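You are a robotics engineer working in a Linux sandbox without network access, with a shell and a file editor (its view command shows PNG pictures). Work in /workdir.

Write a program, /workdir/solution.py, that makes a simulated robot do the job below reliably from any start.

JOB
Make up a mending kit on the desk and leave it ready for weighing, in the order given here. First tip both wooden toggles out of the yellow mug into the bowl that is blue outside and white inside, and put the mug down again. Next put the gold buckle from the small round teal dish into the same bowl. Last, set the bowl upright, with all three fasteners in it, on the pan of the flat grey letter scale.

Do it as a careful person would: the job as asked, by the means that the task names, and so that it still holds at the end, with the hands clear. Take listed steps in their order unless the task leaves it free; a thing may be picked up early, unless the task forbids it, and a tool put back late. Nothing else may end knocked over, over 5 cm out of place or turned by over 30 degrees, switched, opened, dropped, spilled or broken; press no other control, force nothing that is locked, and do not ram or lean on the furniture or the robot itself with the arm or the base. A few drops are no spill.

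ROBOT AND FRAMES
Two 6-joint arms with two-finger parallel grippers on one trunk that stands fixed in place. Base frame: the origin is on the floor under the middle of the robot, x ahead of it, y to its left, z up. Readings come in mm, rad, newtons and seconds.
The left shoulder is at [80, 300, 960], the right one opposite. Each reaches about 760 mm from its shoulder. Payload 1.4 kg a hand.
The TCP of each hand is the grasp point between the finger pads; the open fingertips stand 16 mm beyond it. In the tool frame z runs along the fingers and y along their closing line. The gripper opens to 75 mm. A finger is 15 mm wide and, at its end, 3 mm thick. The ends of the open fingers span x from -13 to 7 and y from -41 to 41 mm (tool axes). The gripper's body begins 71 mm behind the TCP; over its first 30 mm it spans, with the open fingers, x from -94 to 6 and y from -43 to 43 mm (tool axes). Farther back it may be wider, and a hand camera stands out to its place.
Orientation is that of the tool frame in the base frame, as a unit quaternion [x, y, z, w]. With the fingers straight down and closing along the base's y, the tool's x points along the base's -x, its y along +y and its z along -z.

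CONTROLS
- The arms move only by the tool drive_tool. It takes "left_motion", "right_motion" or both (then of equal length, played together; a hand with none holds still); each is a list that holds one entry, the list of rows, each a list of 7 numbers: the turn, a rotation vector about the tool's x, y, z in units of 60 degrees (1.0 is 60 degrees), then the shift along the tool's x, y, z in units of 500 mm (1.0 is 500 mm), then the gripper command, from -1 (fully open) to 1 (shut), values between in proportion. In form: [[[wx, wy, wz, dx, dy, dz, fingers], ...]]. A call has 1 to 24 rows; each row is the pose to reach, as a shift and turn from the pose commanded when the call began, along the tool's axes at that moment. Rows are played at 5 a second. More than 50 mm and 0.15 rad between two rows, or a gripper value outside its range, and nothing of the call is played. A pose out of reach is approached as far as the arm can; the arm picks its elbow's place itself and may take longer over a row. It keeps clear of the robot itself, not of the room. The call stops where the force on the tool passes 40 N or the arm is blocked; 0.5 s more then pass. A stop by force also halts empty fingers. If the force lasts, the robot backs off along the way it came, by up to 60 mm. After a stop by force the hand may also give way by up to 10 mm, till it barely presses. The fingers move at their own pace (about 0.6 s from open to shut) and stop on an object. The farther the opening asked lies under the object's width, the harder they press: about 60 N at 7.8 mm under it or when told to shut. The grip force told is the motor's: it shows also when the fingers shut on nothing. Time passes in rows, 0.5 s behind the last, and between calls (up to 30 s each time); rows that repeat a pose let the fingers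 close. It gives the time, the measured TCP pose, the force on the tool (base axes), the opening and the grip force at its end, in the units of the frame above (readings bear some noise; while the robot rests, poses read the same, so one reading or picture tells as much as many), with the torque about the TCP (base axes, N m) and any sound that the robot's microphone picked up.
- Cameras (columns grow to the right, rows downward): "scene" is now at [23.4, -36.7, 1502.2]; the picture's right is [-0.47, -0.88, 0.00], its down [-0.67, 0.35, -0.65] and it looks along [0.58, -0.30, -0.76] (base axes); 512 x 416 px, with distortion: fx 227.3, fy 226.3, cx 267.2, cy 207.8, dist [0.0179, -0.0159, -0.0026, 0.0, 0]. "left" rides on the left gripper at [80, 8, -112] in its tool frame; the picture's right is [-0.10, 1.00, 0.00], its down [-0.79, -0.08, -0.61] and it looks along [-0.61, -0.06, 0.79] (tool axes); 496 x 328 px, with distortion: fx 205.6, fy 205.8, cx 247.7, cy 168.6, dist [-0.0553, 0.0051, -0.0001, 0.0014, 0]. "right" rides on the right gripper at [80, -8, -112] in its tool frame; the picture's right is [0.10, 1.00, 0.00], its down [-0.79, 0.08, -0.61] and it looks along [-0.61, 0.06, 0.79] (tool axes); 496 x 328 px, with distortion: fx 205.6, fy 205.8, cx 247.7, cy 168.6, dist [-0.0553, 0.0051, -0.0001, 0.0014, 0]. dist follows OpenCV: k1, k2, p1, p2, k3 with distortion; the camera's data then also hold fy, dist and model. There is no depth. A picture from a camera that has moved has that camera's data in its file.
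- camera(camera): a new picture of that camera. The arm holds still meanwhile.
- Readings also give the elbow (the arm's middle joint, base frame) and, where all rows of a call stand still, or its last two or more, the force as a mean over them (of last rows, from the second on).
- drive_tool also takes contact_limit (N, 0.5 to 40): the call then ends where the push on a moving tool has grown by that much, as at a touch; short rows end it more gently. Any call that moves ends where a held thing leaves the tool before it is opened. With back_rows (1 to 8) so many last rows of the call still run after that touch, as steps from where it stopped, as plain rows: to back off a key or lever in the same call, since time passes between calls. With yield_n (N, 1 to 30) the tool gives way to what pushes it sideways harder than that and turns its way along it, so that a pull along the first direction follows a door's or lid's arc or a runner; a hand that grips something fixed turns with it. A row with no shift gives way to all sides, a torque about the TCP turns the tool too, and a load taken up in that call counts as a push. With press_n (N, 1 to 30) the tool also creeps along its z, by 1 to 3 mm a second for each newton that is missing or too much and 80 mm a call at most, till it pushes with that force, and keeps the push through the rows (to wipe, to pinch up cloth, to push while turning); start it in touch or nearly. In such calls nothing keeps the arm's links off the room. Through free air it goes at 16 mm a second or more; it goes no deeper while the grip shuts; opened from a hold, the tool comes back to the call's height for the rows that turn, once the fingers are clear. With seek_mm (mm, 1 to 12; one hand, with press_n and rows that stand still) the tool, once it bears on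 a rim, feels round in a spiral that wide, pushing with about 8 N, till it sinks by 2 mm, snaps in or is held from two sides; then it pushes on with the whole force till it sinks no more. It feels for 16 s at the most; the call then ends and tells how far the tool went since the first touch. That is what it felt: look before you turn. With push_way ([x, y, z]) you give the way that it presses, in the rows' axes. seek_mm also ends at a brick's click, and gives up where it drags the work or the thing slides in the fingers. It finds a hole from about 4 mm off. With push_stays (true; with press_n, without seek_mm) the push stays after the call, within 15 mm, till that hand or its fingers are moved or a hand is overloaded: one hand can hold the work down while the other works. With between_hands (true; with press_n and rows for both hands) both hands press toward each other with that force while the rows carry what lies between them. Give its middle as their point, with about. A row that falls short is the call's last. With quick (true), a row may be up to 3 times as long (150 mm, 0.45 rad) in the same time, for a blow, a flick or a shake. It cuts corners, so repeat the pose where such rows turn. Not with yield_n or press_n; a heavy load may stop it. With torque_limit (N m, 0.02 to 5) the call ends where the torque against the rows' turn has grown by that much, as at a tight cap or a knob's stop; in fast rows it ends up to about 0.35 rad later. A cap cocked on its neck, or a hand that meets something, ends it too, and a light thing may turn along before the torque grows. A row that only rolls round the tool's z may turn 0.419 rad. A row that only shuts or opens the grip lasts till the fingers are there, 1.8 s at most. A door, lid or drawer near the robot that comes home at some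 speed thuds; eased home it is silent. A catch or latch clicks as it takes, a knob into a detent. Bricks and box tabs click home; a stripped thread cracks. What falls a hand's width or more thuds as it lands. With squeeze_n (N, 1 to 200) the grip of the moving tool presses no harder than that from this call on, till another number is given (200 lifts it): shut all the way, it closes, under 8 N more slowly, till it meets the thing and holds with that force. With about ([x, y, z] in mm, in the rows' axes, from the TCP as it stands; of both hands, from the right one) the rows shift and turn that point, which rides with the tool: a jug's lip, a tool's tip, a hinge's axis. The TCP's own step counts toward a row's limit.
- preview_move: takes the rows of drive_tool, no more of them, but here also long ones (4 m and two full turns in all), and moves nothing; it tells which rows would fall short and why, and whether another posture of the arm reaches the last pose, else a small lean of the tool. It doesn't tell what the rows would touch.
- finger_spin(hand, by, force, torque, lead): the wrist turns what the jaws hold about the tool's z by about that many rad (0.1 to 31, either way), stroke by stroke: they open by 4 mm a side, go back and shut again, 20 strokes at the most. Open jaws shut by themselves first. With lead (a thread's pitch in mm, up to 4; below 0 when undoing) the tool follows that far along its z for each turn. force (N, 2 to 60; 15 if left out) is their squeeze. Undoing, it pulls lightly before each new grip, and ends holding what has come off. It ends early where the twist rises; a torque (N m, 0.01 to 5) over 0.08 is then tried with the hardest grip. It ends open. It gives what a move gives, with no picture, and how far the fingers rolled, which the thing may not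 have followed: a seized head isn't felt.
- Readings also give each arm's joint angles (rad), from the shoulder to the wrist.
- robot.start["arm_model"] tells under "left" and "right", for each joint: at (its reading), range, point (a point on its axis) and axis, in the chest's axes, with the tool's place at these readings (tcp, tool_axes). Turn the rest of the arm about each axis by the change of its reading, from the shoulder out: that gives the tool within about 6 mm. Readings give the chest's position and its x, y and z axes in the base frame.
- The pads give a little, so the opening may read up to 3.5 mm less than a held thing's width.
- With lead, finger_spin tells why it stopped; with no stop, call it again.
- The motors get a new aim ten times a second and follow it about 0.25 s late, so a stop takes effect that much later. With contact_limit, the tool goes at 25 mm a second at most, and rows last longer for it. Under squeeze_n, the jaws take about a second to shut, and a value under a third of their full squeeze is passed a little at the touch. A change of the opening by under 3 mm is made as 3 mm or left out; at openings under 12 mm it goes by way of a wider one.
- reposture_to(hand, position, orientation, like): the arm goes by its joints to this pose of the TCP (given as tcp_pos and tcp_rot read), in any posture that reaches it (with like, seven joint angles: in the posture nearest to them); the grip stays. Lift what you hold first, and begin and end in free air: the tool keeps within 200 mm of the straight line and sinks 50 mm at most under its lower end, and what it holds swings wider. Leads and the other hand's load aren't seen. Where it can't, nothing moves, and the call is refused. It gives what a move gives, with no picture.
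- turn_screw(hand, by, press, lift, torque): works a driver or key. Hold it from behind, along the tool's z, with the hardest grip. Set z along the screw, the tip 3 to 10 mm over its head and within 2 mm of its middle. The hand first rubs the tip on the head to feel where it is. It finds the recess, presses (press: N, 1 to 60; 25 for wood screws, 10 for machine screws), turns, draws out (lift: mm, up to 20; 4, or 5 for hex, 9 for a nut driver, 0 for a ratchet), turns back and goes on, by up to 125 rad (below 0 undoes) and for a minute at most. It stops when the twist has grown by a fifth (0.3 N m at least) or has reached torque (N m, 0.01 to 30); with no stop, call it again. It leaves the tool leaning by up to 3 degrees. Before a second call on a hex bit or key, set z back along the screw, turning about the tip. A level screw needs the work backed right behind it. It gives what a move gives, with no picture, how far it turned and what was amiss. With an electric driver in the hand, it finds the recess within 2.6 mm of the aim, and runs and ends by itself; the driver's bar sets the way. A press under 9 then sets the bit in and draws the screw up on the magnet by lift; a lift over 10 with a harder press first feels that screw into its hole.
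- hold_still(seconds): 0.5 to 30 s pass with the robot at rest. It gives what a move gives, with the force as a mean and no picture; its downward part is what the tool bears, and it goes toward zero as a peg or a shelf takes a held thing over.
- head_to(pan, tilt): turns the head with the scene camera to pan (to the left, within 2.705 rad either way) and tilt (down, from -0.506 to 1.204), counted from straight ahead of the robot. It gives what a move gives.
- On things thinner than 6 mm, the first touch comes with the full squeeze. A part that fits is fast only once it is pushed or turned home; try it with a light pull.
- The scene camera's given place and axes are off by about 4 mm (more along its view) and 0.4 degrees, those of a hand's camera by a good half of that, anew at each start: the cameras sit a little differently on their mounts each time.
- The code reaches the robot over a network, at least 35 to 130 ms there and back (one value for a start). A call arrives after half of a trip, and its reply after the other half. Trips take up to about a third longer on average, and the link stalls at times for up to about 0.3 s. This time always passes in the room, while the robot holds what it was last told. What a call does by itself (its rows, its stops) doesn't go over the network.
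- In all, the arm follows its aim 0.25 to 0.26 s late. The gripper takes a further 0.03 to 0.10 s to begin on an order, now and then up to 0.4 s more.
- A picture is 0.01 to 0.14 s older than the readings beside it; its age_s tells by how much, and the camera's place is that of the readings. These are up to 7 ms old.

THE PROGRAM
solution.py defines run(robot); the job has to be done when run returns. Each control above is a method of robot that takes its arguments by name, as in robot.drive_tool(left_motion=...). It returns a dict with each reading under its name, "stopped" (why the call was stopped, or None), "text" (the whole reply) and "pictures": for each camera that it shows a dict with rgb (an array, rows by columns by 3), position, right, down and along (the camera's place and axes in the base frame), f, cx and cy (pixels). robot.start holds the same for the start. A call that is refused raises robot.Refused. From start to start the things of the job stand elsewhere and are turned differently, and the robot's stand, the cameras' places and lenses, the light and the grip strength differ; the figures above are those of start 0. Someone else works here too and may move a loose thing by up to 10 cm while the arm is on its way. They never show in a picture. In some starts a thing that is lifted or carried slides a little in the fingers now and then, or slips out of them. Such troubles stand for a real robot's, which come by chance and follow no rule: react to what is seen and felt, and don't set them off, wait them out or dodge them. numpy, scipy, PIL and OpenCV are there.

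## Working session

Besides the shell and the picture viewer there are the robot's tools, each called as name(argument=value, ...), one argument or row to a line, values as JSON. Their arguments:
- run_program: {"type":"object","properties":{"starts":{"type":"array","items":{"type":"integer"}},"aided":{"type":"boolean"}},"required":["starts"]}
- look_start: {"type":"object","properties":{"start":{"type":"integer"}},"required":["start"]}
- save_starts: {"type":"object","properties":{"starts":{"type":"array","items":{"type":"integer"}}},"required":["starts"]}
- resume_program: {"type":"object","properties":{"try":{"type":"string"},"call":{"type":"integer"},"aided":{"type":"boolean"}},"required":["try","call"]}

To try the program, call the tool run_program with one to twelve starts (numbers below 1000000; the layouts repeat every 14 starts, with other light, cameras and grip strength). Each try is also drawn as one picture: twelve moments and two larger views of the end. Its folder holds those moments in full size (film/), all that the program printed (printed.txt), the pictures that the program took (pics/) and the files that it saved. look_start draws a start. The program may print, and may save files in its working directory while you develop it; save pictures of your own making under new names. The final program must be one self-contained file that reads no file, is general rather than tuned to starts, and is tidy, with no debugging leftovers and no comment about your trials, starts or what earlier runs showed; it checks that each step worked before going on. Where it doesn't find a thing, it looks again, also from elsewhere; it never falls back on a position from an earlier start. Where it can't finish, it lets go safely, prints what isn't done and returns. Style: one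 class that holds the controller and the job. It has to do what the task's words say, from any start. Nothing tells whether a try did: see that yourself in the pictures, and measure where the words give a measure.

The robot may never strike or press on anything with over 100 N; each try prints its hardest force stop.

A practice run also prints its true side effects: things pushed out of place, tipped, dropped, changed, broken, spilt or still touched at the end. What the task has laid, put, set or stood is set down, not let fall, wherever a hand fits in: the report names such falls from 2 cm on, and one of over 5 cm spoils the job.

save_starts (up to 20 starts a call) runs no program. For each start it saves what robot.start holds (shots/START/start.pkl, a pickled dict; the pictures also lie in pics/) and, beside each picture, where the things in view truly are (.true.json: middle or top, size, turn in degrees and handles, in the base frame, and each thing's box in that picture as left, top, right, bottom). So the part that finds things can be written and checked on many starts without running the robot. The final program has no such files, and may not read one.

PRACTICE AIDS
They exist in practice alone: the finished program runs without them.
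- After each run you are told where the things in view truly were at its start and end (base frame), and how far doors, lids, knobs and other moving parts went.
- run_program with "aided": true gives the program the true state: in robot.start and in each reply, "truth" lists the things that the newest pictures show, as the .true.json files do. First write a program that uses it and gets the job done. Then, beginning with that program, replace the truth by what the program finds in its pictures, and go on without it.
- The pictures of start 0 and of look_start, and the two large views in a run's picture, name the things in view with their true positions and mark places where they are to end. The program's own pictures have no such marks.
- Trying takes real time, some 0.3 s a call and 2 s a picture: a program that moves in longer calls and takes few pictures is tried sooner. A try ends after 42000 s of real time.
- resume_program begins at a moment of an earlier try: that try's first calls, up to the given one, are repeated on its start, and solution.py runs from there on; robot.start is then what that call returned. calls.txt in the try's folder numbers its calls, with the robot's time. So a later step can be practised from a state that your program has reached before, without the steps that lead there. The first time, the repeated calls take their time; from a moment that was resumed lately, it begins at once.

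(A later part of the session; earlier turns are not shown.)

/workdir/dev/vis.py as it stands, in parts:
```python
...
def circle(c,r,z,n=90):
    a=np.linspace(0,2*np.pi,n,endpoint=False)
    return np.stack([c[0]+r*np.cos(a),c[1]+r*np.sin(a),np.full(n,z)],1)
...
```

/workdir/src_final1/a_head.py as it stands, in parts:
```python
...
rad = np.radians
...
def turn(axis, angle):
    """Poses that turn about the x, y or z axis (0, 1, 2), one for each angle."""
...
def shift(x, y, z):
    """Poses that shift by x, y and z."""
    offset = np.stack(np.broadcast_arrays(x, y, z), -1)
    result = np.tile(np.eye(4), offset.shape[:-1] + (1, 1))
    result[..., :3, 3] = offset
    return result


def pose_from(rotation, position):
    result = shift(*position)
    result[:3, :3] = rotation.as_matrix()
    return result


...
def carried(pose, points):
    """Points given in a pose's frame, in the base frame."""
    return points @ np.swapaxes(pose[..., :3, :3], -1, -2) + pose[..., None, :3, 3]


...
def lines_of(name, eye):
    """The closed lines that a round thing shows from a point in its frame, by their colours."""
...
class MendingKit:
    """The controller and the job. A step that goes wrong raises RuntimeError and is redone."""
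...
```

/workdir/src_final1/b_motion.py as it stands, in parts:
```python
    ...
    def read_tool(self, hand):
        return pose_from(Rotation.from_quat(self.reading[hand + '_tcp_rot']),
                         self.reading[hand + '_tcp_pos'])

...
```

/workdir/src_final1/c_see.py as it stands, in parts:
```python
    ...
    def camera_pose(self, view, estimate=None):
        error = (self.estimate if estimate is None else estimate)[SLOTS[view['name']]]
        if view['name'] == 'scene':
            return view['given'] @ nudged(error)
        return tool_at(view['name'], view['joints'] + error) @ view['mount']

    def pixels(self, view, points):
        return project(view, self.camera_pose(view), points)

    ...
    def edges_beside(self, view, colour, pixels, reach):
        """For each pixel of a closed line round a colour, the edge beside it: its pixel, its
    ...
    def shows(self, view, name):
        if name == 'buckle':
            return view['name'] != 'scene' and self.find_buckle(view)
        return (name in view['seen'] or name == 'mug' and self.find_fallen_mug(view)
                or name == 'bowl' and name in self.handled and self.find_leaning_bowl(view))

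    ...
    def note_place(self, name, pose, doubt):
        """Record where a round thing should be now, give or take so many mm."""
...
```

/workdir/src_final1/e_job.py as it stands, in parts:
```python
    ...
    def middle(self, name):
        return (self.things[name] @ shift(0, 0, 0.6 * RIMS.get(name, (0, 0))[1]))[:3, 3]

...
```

View /workdir/v/a.png

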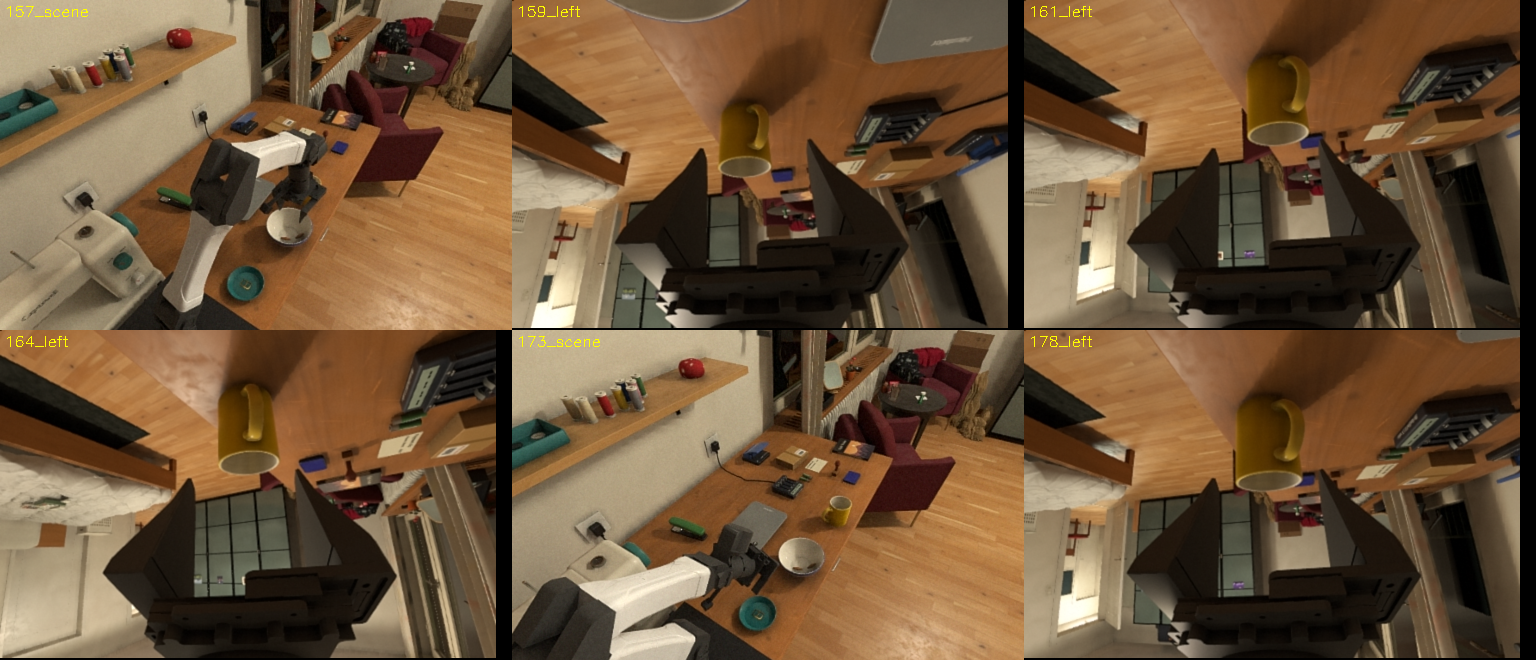

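```bash
cd /workdir && cp runs/043_start2006/pics/00[015]_* keep2006/ && cat > t_2006.py <<'E'
from replay import *
import json
d=pickle.load(open('shots/4/start.pkl','rb'))
def pic(n):
    p=json.load(open(f'keep2006/{n}.json'));p['rgb']=cv2.imread(f'keep2006/{n}.png')[:,:,::-1].copy();return p
def pose(p): return pose_from(Rotation.from_matrix(np.stack([p['right'],p['down'],p['along']],1)),p['position'])
R=types.SimpleNamespace(start=d);k=MendingKit(R)
mount=np.linalg.solve(k.read_tool('left'),pose(d['pictures']['left']))
_m=MendingKit.measure
def meas(s,v,name,g):
    v.pop('mugness',0);v.pop('fit',0);r=_m(s,v,name,g)
    if name=='mug':print('   guess',g[:2,3].round(),'fit',v.get('fit'),'mugness',v.get('mugness'),r)
    return r
MendingKit.measure=meas
def look(n,ev=False,arm=None):
    p=pic(n);cam=n[4:];R.camera=lambda camera:{'pictures':{camera:p}}
    k.reading=dict(d)
    if cam=='left' or arm:
        T=pose(pic(arm or n))@np.linalg.inv(mount);k.reading['left_tcp_pos']=T[:3,3];k.reading['left_tcp_rot']=Rotation.from_matrix(T[:3,:3]).as_quat()
    print(n);v=k.look(cam,ev);r=k.shows(v,'mug');print('  ',v['seen'],r,v.get('fallen',[0])[0],'mug' in k.things and (k.things['mug'][:3,3].round(),k.things['mug'][2,2].round(2)));return v
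if __name__=='__main__':
    look('001_scene',True);look('005_scene',True)
    k.note_place('mug',shift(672,262,760)@turn(2,rad(140)),6.);k.handled={'mug'};k.mug_place=k.things['mug']
    look('157_scene',arm='156_left')
    for n in '159_left 161_left 164_left'.split():look(n)
    look('173_scene',True);look('174_scene');look('178_left');look('181_left')
E
python3 t_2006.py | sed 's/np.float[0-9]*//g;s/array//g'
```

```text
001_scene
   guess [502. 260.] fit [0.26] mugness None False
   guess [506. 220.] fit [0.28] mugness None False
   {'dish', 'bowl', 'scale'} False 0 False
005_scene
   guess [662. 284.] fit [1.] mugness 0.7736963 True
   {'dish', 'mug', 'bowl', 'scale'} True 0 (([663., 281., 760.]), (1.0))
157_scene
   guess [672. 262.] fit [0.] mugness None False
   {'dish', 'bowl'} False 0 (([672., 262., 760.]), (1.0))
159_left
   guess [672. 262.] fit [0.71 0.62] mugness 0.79744124 True
   {'mug'} True 0 (([769., 235., 760.]), (1.0))
161_left
   guess [769. 235.] fit [0.58 0.42] mugness 0.8113281 True
   {'mug'} True 0 (([769., 231., 760.]), (1.0))
164_left
   guess [769. 231.] fit [0.78 0.79] mugness 0.8154183 True
   {'mug'} True 0 (([774., 228., 760.]), (1.0))
173_scene
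   guess [774. 228.] fit [0.67] mugness 0.6328054 True
   {'dish', 'bowl', 'mug', 'scale'} True 0 (([769., 235., 760.]), (1.0))
174_scene
   guess [769. 235.] fit [0.64] mugness 0.6432974 True
   {'dish', 'bowl', 'mug', 'scale'} True 0 (([768., 235., 760.]), (1.0))
178_left
   guess [768. 235.] fit [0.54 0.26] mugness None False
   set() True ((-0.79), ([784., 219.]), ([ 48., 102.,  57.])) (([752., 184., 799.]), (0.0))
181_left
   guess [752. 184.] fit [0.1  0.07] mugness None False
   guess [772. 236.] fit [0.71 0.75] mugness 0.8212465 True
   {'mug'} True 0 (([776., 233., 760.]), (1.0))
```

```bash
cd /workdir && cat > t_2006b.py <<'E'
from t_2006 import *
look('001_scene',True);look('005_scene',True)
k.note_place('mug',shift(762,235,760)@turn(2,rad(147)),10.);k.handled={'mug'}
ims=[]
for n in('173_scene','178_left'):
    v=look(n);c=k.pixels(v,k.middle('mug')).round().astype(int);h=25 if 'scene' in n else 60;z=300/(2*h)
    cut=lambda im:cv2.resize(im[c[1]-h:c[1]+h,c[0]-h:c[0]+h],(300,300),interpolation=cv2.INTER_NEAREST)
    a=cut(v['rgb'][:,:,::-1]).copy()
    for col,l in lines_of('mug',np.linalg.solve(k.things['mug'],k.camera_pose(v))[:3,3]).items():
        px=k.pixels(v,carried(k.things['mug'],l));e,_,f,_=k.edges_beside(v,col,px,3)
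        for p,q,ok in zip(px,e,f):cv2.circle(a,tuple(((p-c+h+.5)*z).astype(int).tolist()),2,(0,255,0) if ok and np.linalg.norm(p-q)<1.5 else (0,0,255),-1)
    ims.append(np.hstack([a]+[cv2.cvtColor((cut(v[l])*255).astype(np.uint8),cv2.COLOR_GRAY2BGR) for l in('plain','yellow')]))
cv2.imwrite('v/a.png',np.vstack(ims))
E
python3 t_2006b.py | tail -6 | sed 's/np.float[0-9]*//g;s/array//g'
```

```text
173_scene
   guess [762. 235.] fit [0.67] mugness 0.63092977 True
   {'mug', 'bowl', 'dish', 'scale'} True 0 (([756., 237., 760.]), (1.0))
178_left
   guess [756. 237.] fit [0.56 0.29] mugness 0.83873934 True
   {'mug'} True 0 (([765., 236., 760.]), (1.0))
```

View /workdir/v/a.png

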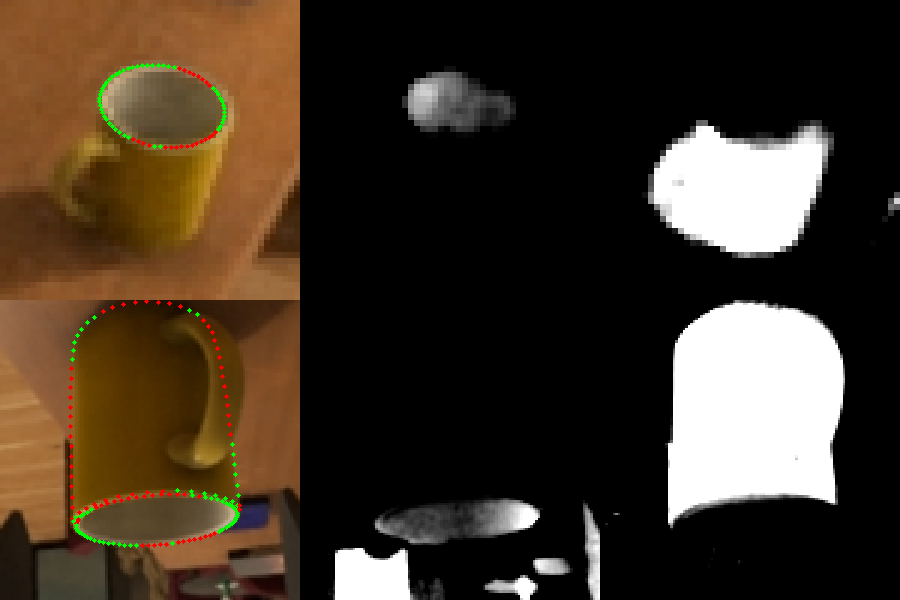

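```bash
cd /workdir && cat src/c_see.py
```

```text
    # ------------------------------------------------------------------ seeing

    def camera_pose(self, view, estimate=None):
        error = (self.estimate if estimate is None else estimate)[SLOTS[view['name']]]
        if view['name'] == 'scene':
            return view['given'] @ nudged(error)
        return tool_at(view['name'], view['joints'] + error) @ view['mount']

    def pixels(self, view, points):
        return project(view, self.camera_pose(view), points)

    def take_view(self, name):
        """A new picture, with its colours and with the pixels that the robot leaves free."""
        view = dict(self.robot.camera(camera=name)['pictures'][name], name=name)
        view.update(colour_layers(view['rgb']))
        axes = np.stack([view['right'], view['down'], view['along']], 1)
        view['given'] = pose_from(Rotation.from_matrix(axes), view['position'])
        if name != 'scene':
            view['joints'] = self.read_joints(name)
            view['mount'] = np.linalg.solve(self.read_tool(name), view['given'])
        view['free'] = np.ones(view['light'].shape, np.float32)
        for hand in HANDS:
            for part in self.robot_parts(hand, own=hand == name):
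                if carried(np.linalg.inv(view['given']), part)[:, 2].min() > 5:
                    paint(view['free'], self.pixels(view, part), 0)
        view['open'] = view['free'].copy()
        for hand in HANDS:
            if self.held[hand]:
                self.cover(view, view['free'], self.held[hand][0], self.held_pose(hand))
        return view

    def robot_parts(self, hand, own):
        """Convex clouds of points round an arm's parts; only the gripper for its own camera."""
        *frames, tool = arm_frames(hand, self.joints(hand))
        inner, spare = self.width(hand) / 2, 2 if own else 8
        finger = np.array([(x, inner + y, z) for x, z, thick in
                           ((7 + spare, 16 + spare, 4), (-13 - spare, 16 + spare, 4),
                            (6 + spare, -52, 20), (6 + spare, -75, 20), (-94 - spare, -68, 20))
                           for y in (-spare, thick + spare)])
        body = np.stack(combinations((8, -96), (-48, 48), (-62, -101)), 1)
        parts = [carried(tool, part) for part in (finger, finger * (1, -1, 1), body)]
        if own:
            return parts
        ball = np.vstack([ring(1, 0, 12), ring(0.7, 0.7, 8), ring(0.7, -0.7, 8), [(0, 0, 1)]])
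        shoulder, elbow, wrist, swing = (frame[:3, 3] for frame in frames[1:5])
        palm, lens = carried(tool, np.array([(-44, 0, -100), HAND_CAMERA]))
        fore = carried(frames[2], np.array([(-60., 0, 0)]))[0]
        rods = ((shoulder, elbow, 55), (elbow, fore, 62), (fore, wrist, 45), (wrist, swing, 48),
                (swing, palm, 46), (palm, lens, 24))
        return parts + [np.vstack([a + radius * ball, b + radius * ball]) for a, b, radius in rods]

    def holder(self, name):
        return next((hand for hand, load in self.held.items() if load and load[0] == name), None)

    def held_pose(self, hand):
        return self.tool(hand) @ self.held[hand][1]

    def grasp(self, hand):
        """The tool's pose in the frame of the thing that it holds."""
        return np.linalg.inv(self.held[hand][1])

    def cover(self, view, mask, name, pose):
        """Strike from a mask what a thing hides."""
        points = outline(name)
        points = carried(pose, points + 0.1 * (points - points.mean(0)))
        paint(mask, self.pixels(view, points), 0)

    def from_above(self, view, layers, middle, height, half, step):
        """Layers of a picture, resampled on a level square; and the places of its cells."""
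        x, y = stencil(half, step)
        places = np.stack([middle[0] + x, middle[1] + y, np.full(x.shape, height)], -1)
        pixels = self.pixels(view, places)
        return [sample(layer, pixels) for layer in layers], places

    def search_area(self, name, everywhere):
        """Middle and radius of the area in which a thing is looked for."""
        if everywhere or name not in self.things:
            return np.array([450., 0.]), 620.
        return self.things[name][:2, 3], 150.

    def guesses(self, view, name, everywhere):
        """Poses in which a round thing may stand: as it was, and where its colours show."""
        (radius, height), foot = RIMS[name], DESK
        if name in self.things:
            last = self.things[name]
            foot = self.ground(last) if name in self.handled else DESK
            yield last if name == 'bowl' and last[2, 2] < 1 else shift(*last[:2, 3], foot)
        inner = view[INNER_COLOURS[name]]
        outer = view['wood'] if name == 'dish' else 1 - inner
        middle, reach = self.search_area(name, everywhere)
        (inner, outer, yellow, free), places = self.from_above(
            view, (inner, outer, view['yellow'], view['free']), middle, foot + height,
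            reach + 100, 4)
        distance = np.hypot(*stencil(1.6 * radius, 4)) / radius
        score = (share(inner, free, (distance > 0.45) & (distance < 0.88))
                 * share(outer, free, (distance > 1.1) & (distance < 1.3)))
        if name == 'mug':
            score *= ramp(share(yellow, free, (distance > 1) & (distance < 1.6)), 0.01, 0.07)
        score[np.linalg.norm(places[..., :2] - middle, axis=-1) > reach] = 0
        for _ in range(4):
            place = places[peak(score)]
            if score.max() > 0.3 and elevation(view['given'][:3, 3] - place) > rad(22):
                yield shift(*place[:2], foot)
            score[np.linalg.norm(places - place, axis=-1) < radius] = 0

    def edges_beside(self, view, colour, pixels, reach):
        """For each pixel of a closed line round a colour, the edge beside it: its pixel, its
        normal, whether there is one, and whether one could have been seen."""
        along = np.roll(pixels, -1, 0) - np.roll(pixels, 1, 0)
        normals = along[:, ::-1] * (1, -1) / (np.linalg.norm(along, axis=1)[:, None] + 1e-9)
        normals *= np.sign(((pixels - pixels.mean(0)) * normals).sum())
        steps = np.arange(-reach - 2.5, reach + 2.6, 0.5)
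        lines = pixels[:, None] + steps[:, None] * normals[:, None]
        rgb, light, blue, inside, free = (sample(view[layer], lines)
                                          for layer in ('smooth', 'light', 'blue', colour, 'free'))
        slope = np.linalg.norm(rgb[:, 6:-4] - rgb[:, 4:-6], axis=2)
        free = np.minimum(free[:, :-10], free[:, 10:]) > 0.99
        goes_on = np.minimum(inside[:, 8:-2], inside[:, 10:])
        if colour in ('plain', 'navy'):
            strength = light if colour == 'plain' else 2 * blue - light
            goes_on *= ramp(strength[:, 10:] - strength[:, :-10], -0.6, -0.15)
        fitting = slope * free * inside[:, 1:-9] * (1 - goes_on)
        row, best = np.arange(len(pixels)), np.clip(fitting.argmax(1), 1, slope.shape[1] - 2)
        before, top, after = (slope[row, best + i] for i in (-1, 0, 1))
        between = (before - after) / np.minimum(2 * (before - 2 * top + after), -1e-6)
        edges = pixels + (steps[5:-5][best] + np.clip(between, -1, 1) / 2)[:, None] * normals
        found = (fitting[row, best] > 5) & (fitting.argmax(1) == best)
        return edges, normals, found, free[:, free.shape[1] // 2]

    def fit_lines(self, view, colours, expected, start, covariance, active):
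        """Adjust a Gaussian estimate till the closed lines that it expects lie on edges.

        expected maps the estimate to one array of pixels for each line. The estimate ends with
        one spare number for each line, by which it may appear too wide. Gives the new estimate,
        its covariance, and the share of each line that the picture bears out.
        """
        values, known = start.copy(), np.linalg.inv(covariance)
        nudges = np.eye(len(start))[active] * 1e-4
        size = expected(start).std(1).max()
        for reach in np.minimum((28, 16, 8, 4, 3), max(0.8 * size, 6)):
            edges, normals, found, visible = map(np.array, zip(*(
                self.edges_beside(view, colour, pixels, reach)
                for colour, pixels in zip(colours, expected(values)))))
            if found.sum() < 12:
                return start, covariance, np.zeros(len(colours))

            def misses(guess):
                return ((expected(guess) - edges) * normals).sum(-1) + guess[-len(colours):, None]

            for _ in range(3):
                miss = misses(values)[found]
                slopes = np.stack([misses(values + nudge)[found] - miss for nudge in nudges]) / 1e-4
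                weighted = slopes / (1 + (miss * 5 / reach) ** 2) / max(reach / 6, 1) ** 2
                information, pull = known.copy(), known @ (values - start)
                information[np.ix_(active, active)] += weighted @ slopes.T
                pull[active] += weighted @ miss
                values = values - np.linalg.solve(information, pull)
        hits = (found & (np.abs(misses(values)) < 1.2)).sum(1)
        likely = (values - start) @ known @ (values - start) < 70
        return values, np.linalg.inv(information), likely * hits / np.maximum(visible.sum(1), 34)

    def look(self, camera, everywhere=False):
        """Take a picture and bring the things' places and the camera's error up to date.
        The view's 'seen' names the things that it shows."""
        view = self.take_view(camera)
        if camera != 'scene':
            change = np.linalg.norm(view['joints'] - self.looked_from[camera])
            drift = OFFSET_SPREAD * (0.15 + 0.3 * min(change, 1))
            self.covariance[SLOTS[camera], SLOTS[camera]] += drift ** 2
            self.looked_from[camera] = view['joints']
        standing = [name for name in RIMS if not self.holder(name)]
        standing.sort(key=lambda name: np.linalg.norm(
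            self.estimate[SLOTS[name]] - view['given'][:2, 3]) / RIMS[name][0])
        view['seen'] = {name for name in standing if any(
            self.measure(view, name, guess) for guess in self.guesses(view, name, everywhere))}
        for name in self.things.keys() & standing:
            way = self.estimate[SLOTS[name]] - self.things[name][:2, 3]
            self.things[name] = shift(*way, 0) @ self.things[name]
        if camera == 'scene' and self.find_scale(view, everywhere):
            view['seen'].add('scale')
        if 'dish' in self.things and self.buckle_in_dish is not None:
            self.things['buckle'] = self.things['dish'] @ self.buckle_in_dish
        return view

    def shows(self, view, name):
        if name == 'buckle':
            return view['name'] != 'scene' and self.find_buckle(view)
        return (name in view['seen'] or name == 'mug' and self.find_fallen_mug(view)
                or name == 'bowl' and name in self.handled and self.find_leaning_bowl(view))

    def part_in_view(self, view, points):
        return sample(view['free'], self.pixels(view, points)[None]).mean()

    def hides(self, view, name):
        """Whether the robot and its load hide most of a thing's place."""
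        around = carried(self.things[name], ring(*RIMS.get(name, (90., 0.))))
        return self.part_in_view(view, around) < 0.55

    def measure(self, view, name, guess):
        """Fit a round thing near a guessed pose. If the picture bears it out, take it into
        the estimate, either as standing where it was or as having been moved."""
        lines = lines_of(name, np.linalg.solve(guess, self.camera_pose(view))[:3, 3])
        if not lines:
            return False
        size, stance = len(self.estimate), shift(*-guess[:2, 3], 0) @ guess
        fresh, points = size + np.arange(2), carried(stance, np.array(list(lines.values())))
        start = np.r_[self.estimate, guess[:2, 3], np.zeros(len(lines))]
        covariance = np.diag(np.r_[np.zeros(size), 30., 30., [0.4] * len(lines)] ** 2)
        covariance[:size, :size] = self.covariance

        def expected(values):
            return project(view, self.camera_pose(view, values), points + (*values[fresh], 0))

        active = np.r_[SLOTS[view['name']], size:len(start)]
        values, covariance, shown = self.fit_lines(view, lines, expected, start, covariance, active)
        gap = np.eye(len(values))[fresh] - np.eye(len(values))[SLOTS[name]]
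        weight = np.linalg.inv(gap @ covariance @ gap.T + 2. * np.eye(2))
        nearby = name in self.things and np.linalg.norm(gap @ values) < 25
        unmoved = name in self.things and gap @ values @ weight @ gap @ values < 14
        if shown.max() < (0.55 if nearby and unmoved else 0.7):
            return False
        place = shift(*values[fresh], 0) @ stance
        camera = np.linalg.solve(place, self.camera_pose(view, values))
        if name == 'bowl' and not (nearby or self.looks_like_bowl(view, camera)):
            return False
        if name == 'mug':
            matches = self.mug_matches(view, camera)
            view['mugness'] = matches.max()  # DEV
            if matches.max() < (0.35 if nearby else 0.55):
                return False
            trust = 1. if 'plain' in lines else 0.1
            kept = 1 - trust * (0.3 if nearby else 1)
            self.handle_signs = trust * matches + kept * self.handle_signs
            place = self.mug_place = place @ turn(2, YAWS[self.handle_signs.argmax()])
        if unmoved:
            gain = covariance @ gap.T @ weight
            values, covariance = values - gain @ gap @ values, covariance - gain @ gap @ covariance
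        keep = np.arange(size)
        keep[SLOTS[name]] = fresh
        self.estimate = values[keep]
        self.covariance = (covariance + covariance.T)[np.ix_(keep, keep)] / 2
        self.things[name] = place
        return True

    def note_place(self, name, pose, doubt):
        """Record where a round thing should be now, give or take so many mm."""
        slot = SLOTS[name]
        self.things[name] = shift(*pose[:3, 3]) @ turn(2, bearing_of(pose[:, 0]))
        self.estimate[slot] = pose[:2, 3]
        self.covariance[slot, :] = self.covariance[:, slot] = 0
        self.covariance[slot, slot] = doubt ** 2
        if name == 'mug':
            self.handle_signs = 0.3 / doubt * np.cos(YAWS - bearing_of(pose[:, 0]))

    def looks_like_bowl(self, view, camera):
        """Whether a rim, seen from a camera pose in its own frame, is darker or bluer just
        outside than inside."""
        toward = turn(2, bearing_of(camera[:, 3]) + rad(np.arange(-60, 61, 5)))
        near, far = (project(view, camera, carried(toward, np.array(points))) for points in (
            [(74., 0, 63), (72, 0, 57), (70, 0, 51)], [(-70., 0, 58), (-64, 0, 44)]))
        colours = [sample(view['smooth'], pixels)[sample(view['free'], pixels) > 0.99]
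                   for pixels in (near, far)]
        if min(map(len, colours)) < 8:
            return False
        red, green, blue = np.log((np.median(colours[0], 0) + 6) / (np.median(colours[1], 0) + 6))
        view['bowlcol'] = blue - red, green  # DEV
        return blue - red > 0.1 or green < -0.25

    def mug_matches(self, view, camera, yaws=YAWS):
        """For each yaw, the overlap of the picture's colours with those of a mug so turned, seen
        from a camera pose in the unturned mug's frame. Its mouth is plain, its base is not."""
        around = project(view, camera, np.vstack([ring(90, -20), ring(90, MUG_HEIGHT + 20)]))
        near, body, end = np.zeros((3, *view['yellow'].shape), np.float32)
        level = np.clip(camera[2, 3], 0, MUG_HEIGHT)
        paint(near, around, 1)
        paint(body, project(view, camera, wall_line('mug', camera[:3, 3])), 1)
        paint(end, project(view, camera, ring(RIMS['mug'][0], level)), float(level != camera[2, 3]))
        left, top, width, height = cv2.boundingRect(near.astype(np.uint8))
        yellow, plain, free, near, body, end = (
            image[top:top + height, left:left + width]
            for image in (view['yellow'], view['plain'], view['free'], near, body, end))
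        mouth, plain = (end * free).sum() * (level > 0), (plain * end * free).sum()
        bar = np.array([(x, y, z) for x, z in ((4, 0), (-4, 0), (0, 4), (0, -4)) for y in (-7, 7)])
        knots = np.insert(HANDLE, 1, 0, axis=1)[:, None] + bar
        pieces = np.concatenate([knots[1:], knots[:-1]], axis=1)
        matches = []
        for handle in project(view, camera, carried(turn(2, yaws)[:, None], pieces)) - (left, top):
            shape = body.copy()
            for piece in handle:
                paint(shape, piece, 1)
            shape *= (1 - end) * free
            both = (shape * yellow).sum() + min(mouth, plain)
            either = shape.sum() + (yellow * near * free).sum() + mouth + plain - both
            matches.append(both / (either + 1))
        return np.array(matches)

    def find_fallen_mug(self, view):
        """Look for the mug lying on the desk or propped up, where most yellow shows."""
        middle, reach = self.search_area('mug', everywhere=True)
        (yellow, free), places = self.from_above(
            view, (view['yellow'], view['free']), middle, DESK + MUG_RADIUS, reach, 4)
        score = share(yellow, free, np.hypot(*stencil(50, 4)) < 50)
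        if self.mug_place is None or score.max() < 0.4:
            return False
        camera, (x, y, _) = self.camera_pose(view), places[peak(score)]
        steps = np.eye(6, 5, -1) * (15, 15, 0.3, -0.2, 0)

        def misfit(values):
            pose = fallen_pose(*values)
            return 0.05 * pose[2, 2] - self.mug_matches(view, np.linalg.solve(pose, camera), [0])[0]

        guesses = np.transpose(combinations(x, y, YAWS[::15], rad([55, 90]), (-1, 1)))
        for kept in (48, 10, 3):
            guesses = [minimize(misfit, guess, method='Nelder-Mead',
                                options={'initial_simplex': guess + steps, 'maxfev': 50}).x
                       for guess in sorted(guesses, key=misfit)[:kept]]
        best = min(guesses, key=misfit)
        pose = fallen_pose(*best)
        view['fallen'] = [(round(misfit(s), 2), s[:2].round(), np.degrees(wrapped(s[2:])).round()) for s in sorted(guesses, key=misfit)]  # DEV
        view['part'] = self.part_in_view(view, carried(pose, outline('mug')))  # DEV
        if misfit(best) > -0.75 or self.part_in_view(view, carried(pose, outline('mug'))) < 0.55:
            return False
        self.note_place('mug', pose, 10.)
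        self.things['mug'] = pose
        return True

    def find_leaning_bowl(self, view):
        """Look for the bowl near its last place, propped up with its foot's edge on the desk."""
        pose = self.things['bowl']
        for _ in range(2):
            change, shown = self.fit_pose(view, np.linalg.solve(pose, self.camera_pose(view)),
                                          'bowl', np.eye(4), (25, 25, 3, 0.2, 0.2, 0.01))
            pose = pose @ change
            pose[2, 3] = DESK + WALLS['bowl'][0, 0] * np.hypot(*pose[:2, 2])
        if shown < 0.7 or not rad(50) < elevation(pose[:3, 2]) < rad(85):
            return False
        self.note_place('bowl', pose, 10.)
        self.things['bowl'] = pose
        return True

    def gauge(self, hand):
        """Measure how a held vessel sits in the fingers, if the hand's camera can tell."""
        name, in_tool = self.held[hand]
        if name not in WALLS:
            return
        view = self.take_view(hand)
        view['free'] = view['open']
        guesses = [shift(*-sunk * self.tool(hand)[2, :3]) @ in_tool for sunk in (0, 12, 24)]
        for _ in range(2):
            guesses, shown = zip(*(self.fit_pose(view, view['mount'], name, guess, HOLD_SPREAD)
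                                   for guess in guesses))
        if max(shown) > 0.5:
            self.held[hand] = name, guesses[np.argmax(shown)]

    def fit_pose(self, view, camera, name, guess, spread):
        """Shift and turn a vessel's guessed pose, within a spread, till the picture shows it so.
        Gives that pose and the share of its lines that the picture bears out."""
        lines = lines_of(name, np.linalg.solve(guess, camera)[:3, 3])
        if not lines:
            return guess, 0.
        points = carried(guess, np.array(list(lines.values())))
        spread = np.r_[spread, [0.4] * len(lines)]

        def expected(values):
            return project(view, camera, carried(nudged(values[:6]), points))

        values, _, shown = self.fit_lines(view, lines, expected, 0 * spread, np.diag(spread ** 2),
                                          np.arange(len(spread)))
        return nudged(values[:6]) @ guess, shown.mean()

    def beside_vessels(self, view):
        """The pixels that the robot, the mug and the bowl leave free."""
        free = view['free'].copy()
        for name in ('mug', 'bowl'):
            if name in self.things and not self.holder(name):
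                self.cover(view, free, name, self.things[name])
        return free

    def find_scale(self, view, everywhere):
        """Look for the grey slab on the wood; it takes a clearer picture to find it anew than to
        find it where it was. Its pose's x points away from its display."""
        free, known = self.beside_vessels(view), self.things.get('scale')
        (middle, reach), yaws = self.search_area('scale', everywhere), rad(np.arange(0, 180, 10))
        for step in (8., 3.):
            (grey, wood, seen), places = self.from_above(
                view, (view['plain'], view['wood'], free), middle, DESK + SCALE_HEIGHT * 0.7,
                reach + 160, step)
            scores = []
            for yaw in yaws:
                out = beyond(SCALE_SIZE, *stencil(170, step, yaw))
                score = (share(grey, seen, (out < 0) & (out > -22))
                         * share(wood, seen, (out > 4) & (out < 26)))
                if known is not None:
                    away = np.linalg.norm(places[..., :2] - known[:2, 3], axis=-1)
                    score += ((0.05 + 0.1 * ramp(away, 30, 6))
                              * ramp(abs(np.sin(yaw - bearing_of(known[:, 0]))), 0.7, 0.1))
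                score[np.linalg.norm(places[..., :2] - middle[:2], axis=-1) > reach] = 0
                scores.append((score.max(), places[peak(score)], yaw))
            likeness, middle, yaw = max(scores, key=lambda entry: entry[0])
            reach, yaws = 20, yaw + rad(np.arange(-8, 9, 2))
        view['scale'] = likeness  # DEV
        if likeness < 0.72:
            return False
        scale = shift(*middle[:2], DESK + SCALE_HEIGHT) @ turn(2, yaw)
        evidence = [self.display_tint(view, free, scale @ turn(2, way)) for way in (0, np.pi)]
        if known is not None:
            evidence[int(known[:3, 0] @ scale[:3, 0] < 0)] += 0.6 * DISPLAY_TINT
        self.things['scale'] = scale @ turn(2, np.pi * np.argmax(evidence))
        return True

    def display_tint(self, view, free, scale):
        """How much greener than its surround the place is where this pose puts the display."""
        x, y = np.mgrid[-97:-60:2, -42:43:2].astype(float)
        pixels = self.pixels(view, carried(scale, np.stack([x, y, 0 * x], -1)))
        green, seen = -sample(view['red'] + view['blue'], pixels), sample(free, pixels) > 0.99
        if seen.mean() < 0.7:
            return DISPLAY_TINT / 2
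        out = beyond(DISPLAY_SIZE, x + DISPLAY_SHIFT, y)
        return green[seen & (out < 0)].mean() - np.median(green[seen & (out > 4)])

    def find_buckle(self, view):
        """Look for the buckle in the dish and, failing that, round its last place."""
        last, dish = self.things['buckle'], self.things['dish']
        areas = [(dish[:3, 3] + (0, 0, DISH_FLOOR), 42)] * ('dish' in view['seen'])
        for middle, half in areas + [((*last[:2, 3], self.ground(last)), 150)]:
            pose = self.match_buckle(view, middle, half)
            if pose is not None:
                pose = self.things['buckle'] = pose @ turn(2, np.pi * (pose[:, 0] @ last[:, 0] < 0))
                in_dish = middle[2] == dish[2, 3] + DISH_FLOOR
                self.buckle_in_dish = np.linalg.solve(dish, pose) if in_dish else None
                return True
        return False

    def ground(self, pose):
        """The height of the desk or the scale under a pose."""
        over_scale = 'scale' in self.things and np.all(
            np.abs(np.linalg.solve(self.things['scale'], pose)[:2, 3]) < np.array(SCALE_SIZE) / 2)
        return DESK + SCALE_HEIGHT * over_scale

    def match_buckle(self, view, middle, half):
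        """The pose of the gold frame lying level with a point, x along its length, or None."""
        free, foot, yaws = self.beside_vessels(view), middle[2], rad(np.arange(0, 180, 9))
        for step in (1.3, 0.7):
            (gold, seen), places = self.from_above(
                view, (view['gold'], free), middle, foot + 3, half + 25, step)
            seen, scores = (seen > 0.99).astype(np.float32), []
            for yaw in yaws:
                along, across = stencil(25, step, yaw)
                out = beyond(BUCKLE_SIZE, along, across)
                bars, area = (out < 0) & ((out > -2.8) | (np.abs(along) < 1.3)), out < 5
                bars = cv2.GaussianBlur(bars.astype(np.float32), (0, 0), 1 / step)
                mean, square = (share(gold ** power, seen, area, 1e-3) for power in (1, 2))
                spread = np.sqrt(np.maximum(square - mean ** 2, 0) + 0.04 ** 2)
                score = (share(gold, seen, bars, 1e-3) - mean) / spread
                score *= share(seen, np.ones_like(seen), area) > 0.7
                score *= np.linalg.norm(places[..., :2] - middle[:2], axis=-1) < half
                scores.append((score.max() * bars[area].mean() / bars[area].std(),
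                               places[peak(score)], yaw))
            likeness, middle, yaw = max(scores, key=lambda entry: entry[0])
            half, yaws = 4, yaw + rad(np.arange(-8, 9, 2))
        view['buckle'] = likeness  # DEV
        return shift(*middle[:2], foot) @ turn(2, yaw) if likeness > 0.5 else None

    def bowl_contents(self, view):
        """How many toggles show in the bowl, and whether the buckle does, by their colours."""
        bowl, (radius, height) = self.things['bowl'], RIMS['bowl']
        inside = np.zeros_like(view['free'])
        paint(inside, self.pixels(view, carried(bowl, ring(radius - 5, height))), 1)
        (red, blue, inside), places = self.from_above(
            view, (view['red'], view['blue'], inside * view['free']), bowl[:2, 3],
            bowl[2, 3] + BOWL_FLOOR + 8, 60, 1)
        inside = (inside > 0.99) & (np.linalg.norm(places[..., :2] - bowl[:2, 3], axis=-1) < 60)
        if not inside.any():
            return 0, False
        red, blue = (layer[inside] - np.median(layer[inside]) for layer in (red, blue))
        golden = (-blue - 1.2 * red > 0.09) & (blue < -0.18)
        brown = (red > max(0.55 * red.max(), 0.12)) & ~golden
        view['areas'] = int(brown.sum()), int(golden.sum())  # DEV
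        return round(brown.sum() / TOGGLE_AREA), golden.sum() > 0.2 * BUCKLE_AREA
```

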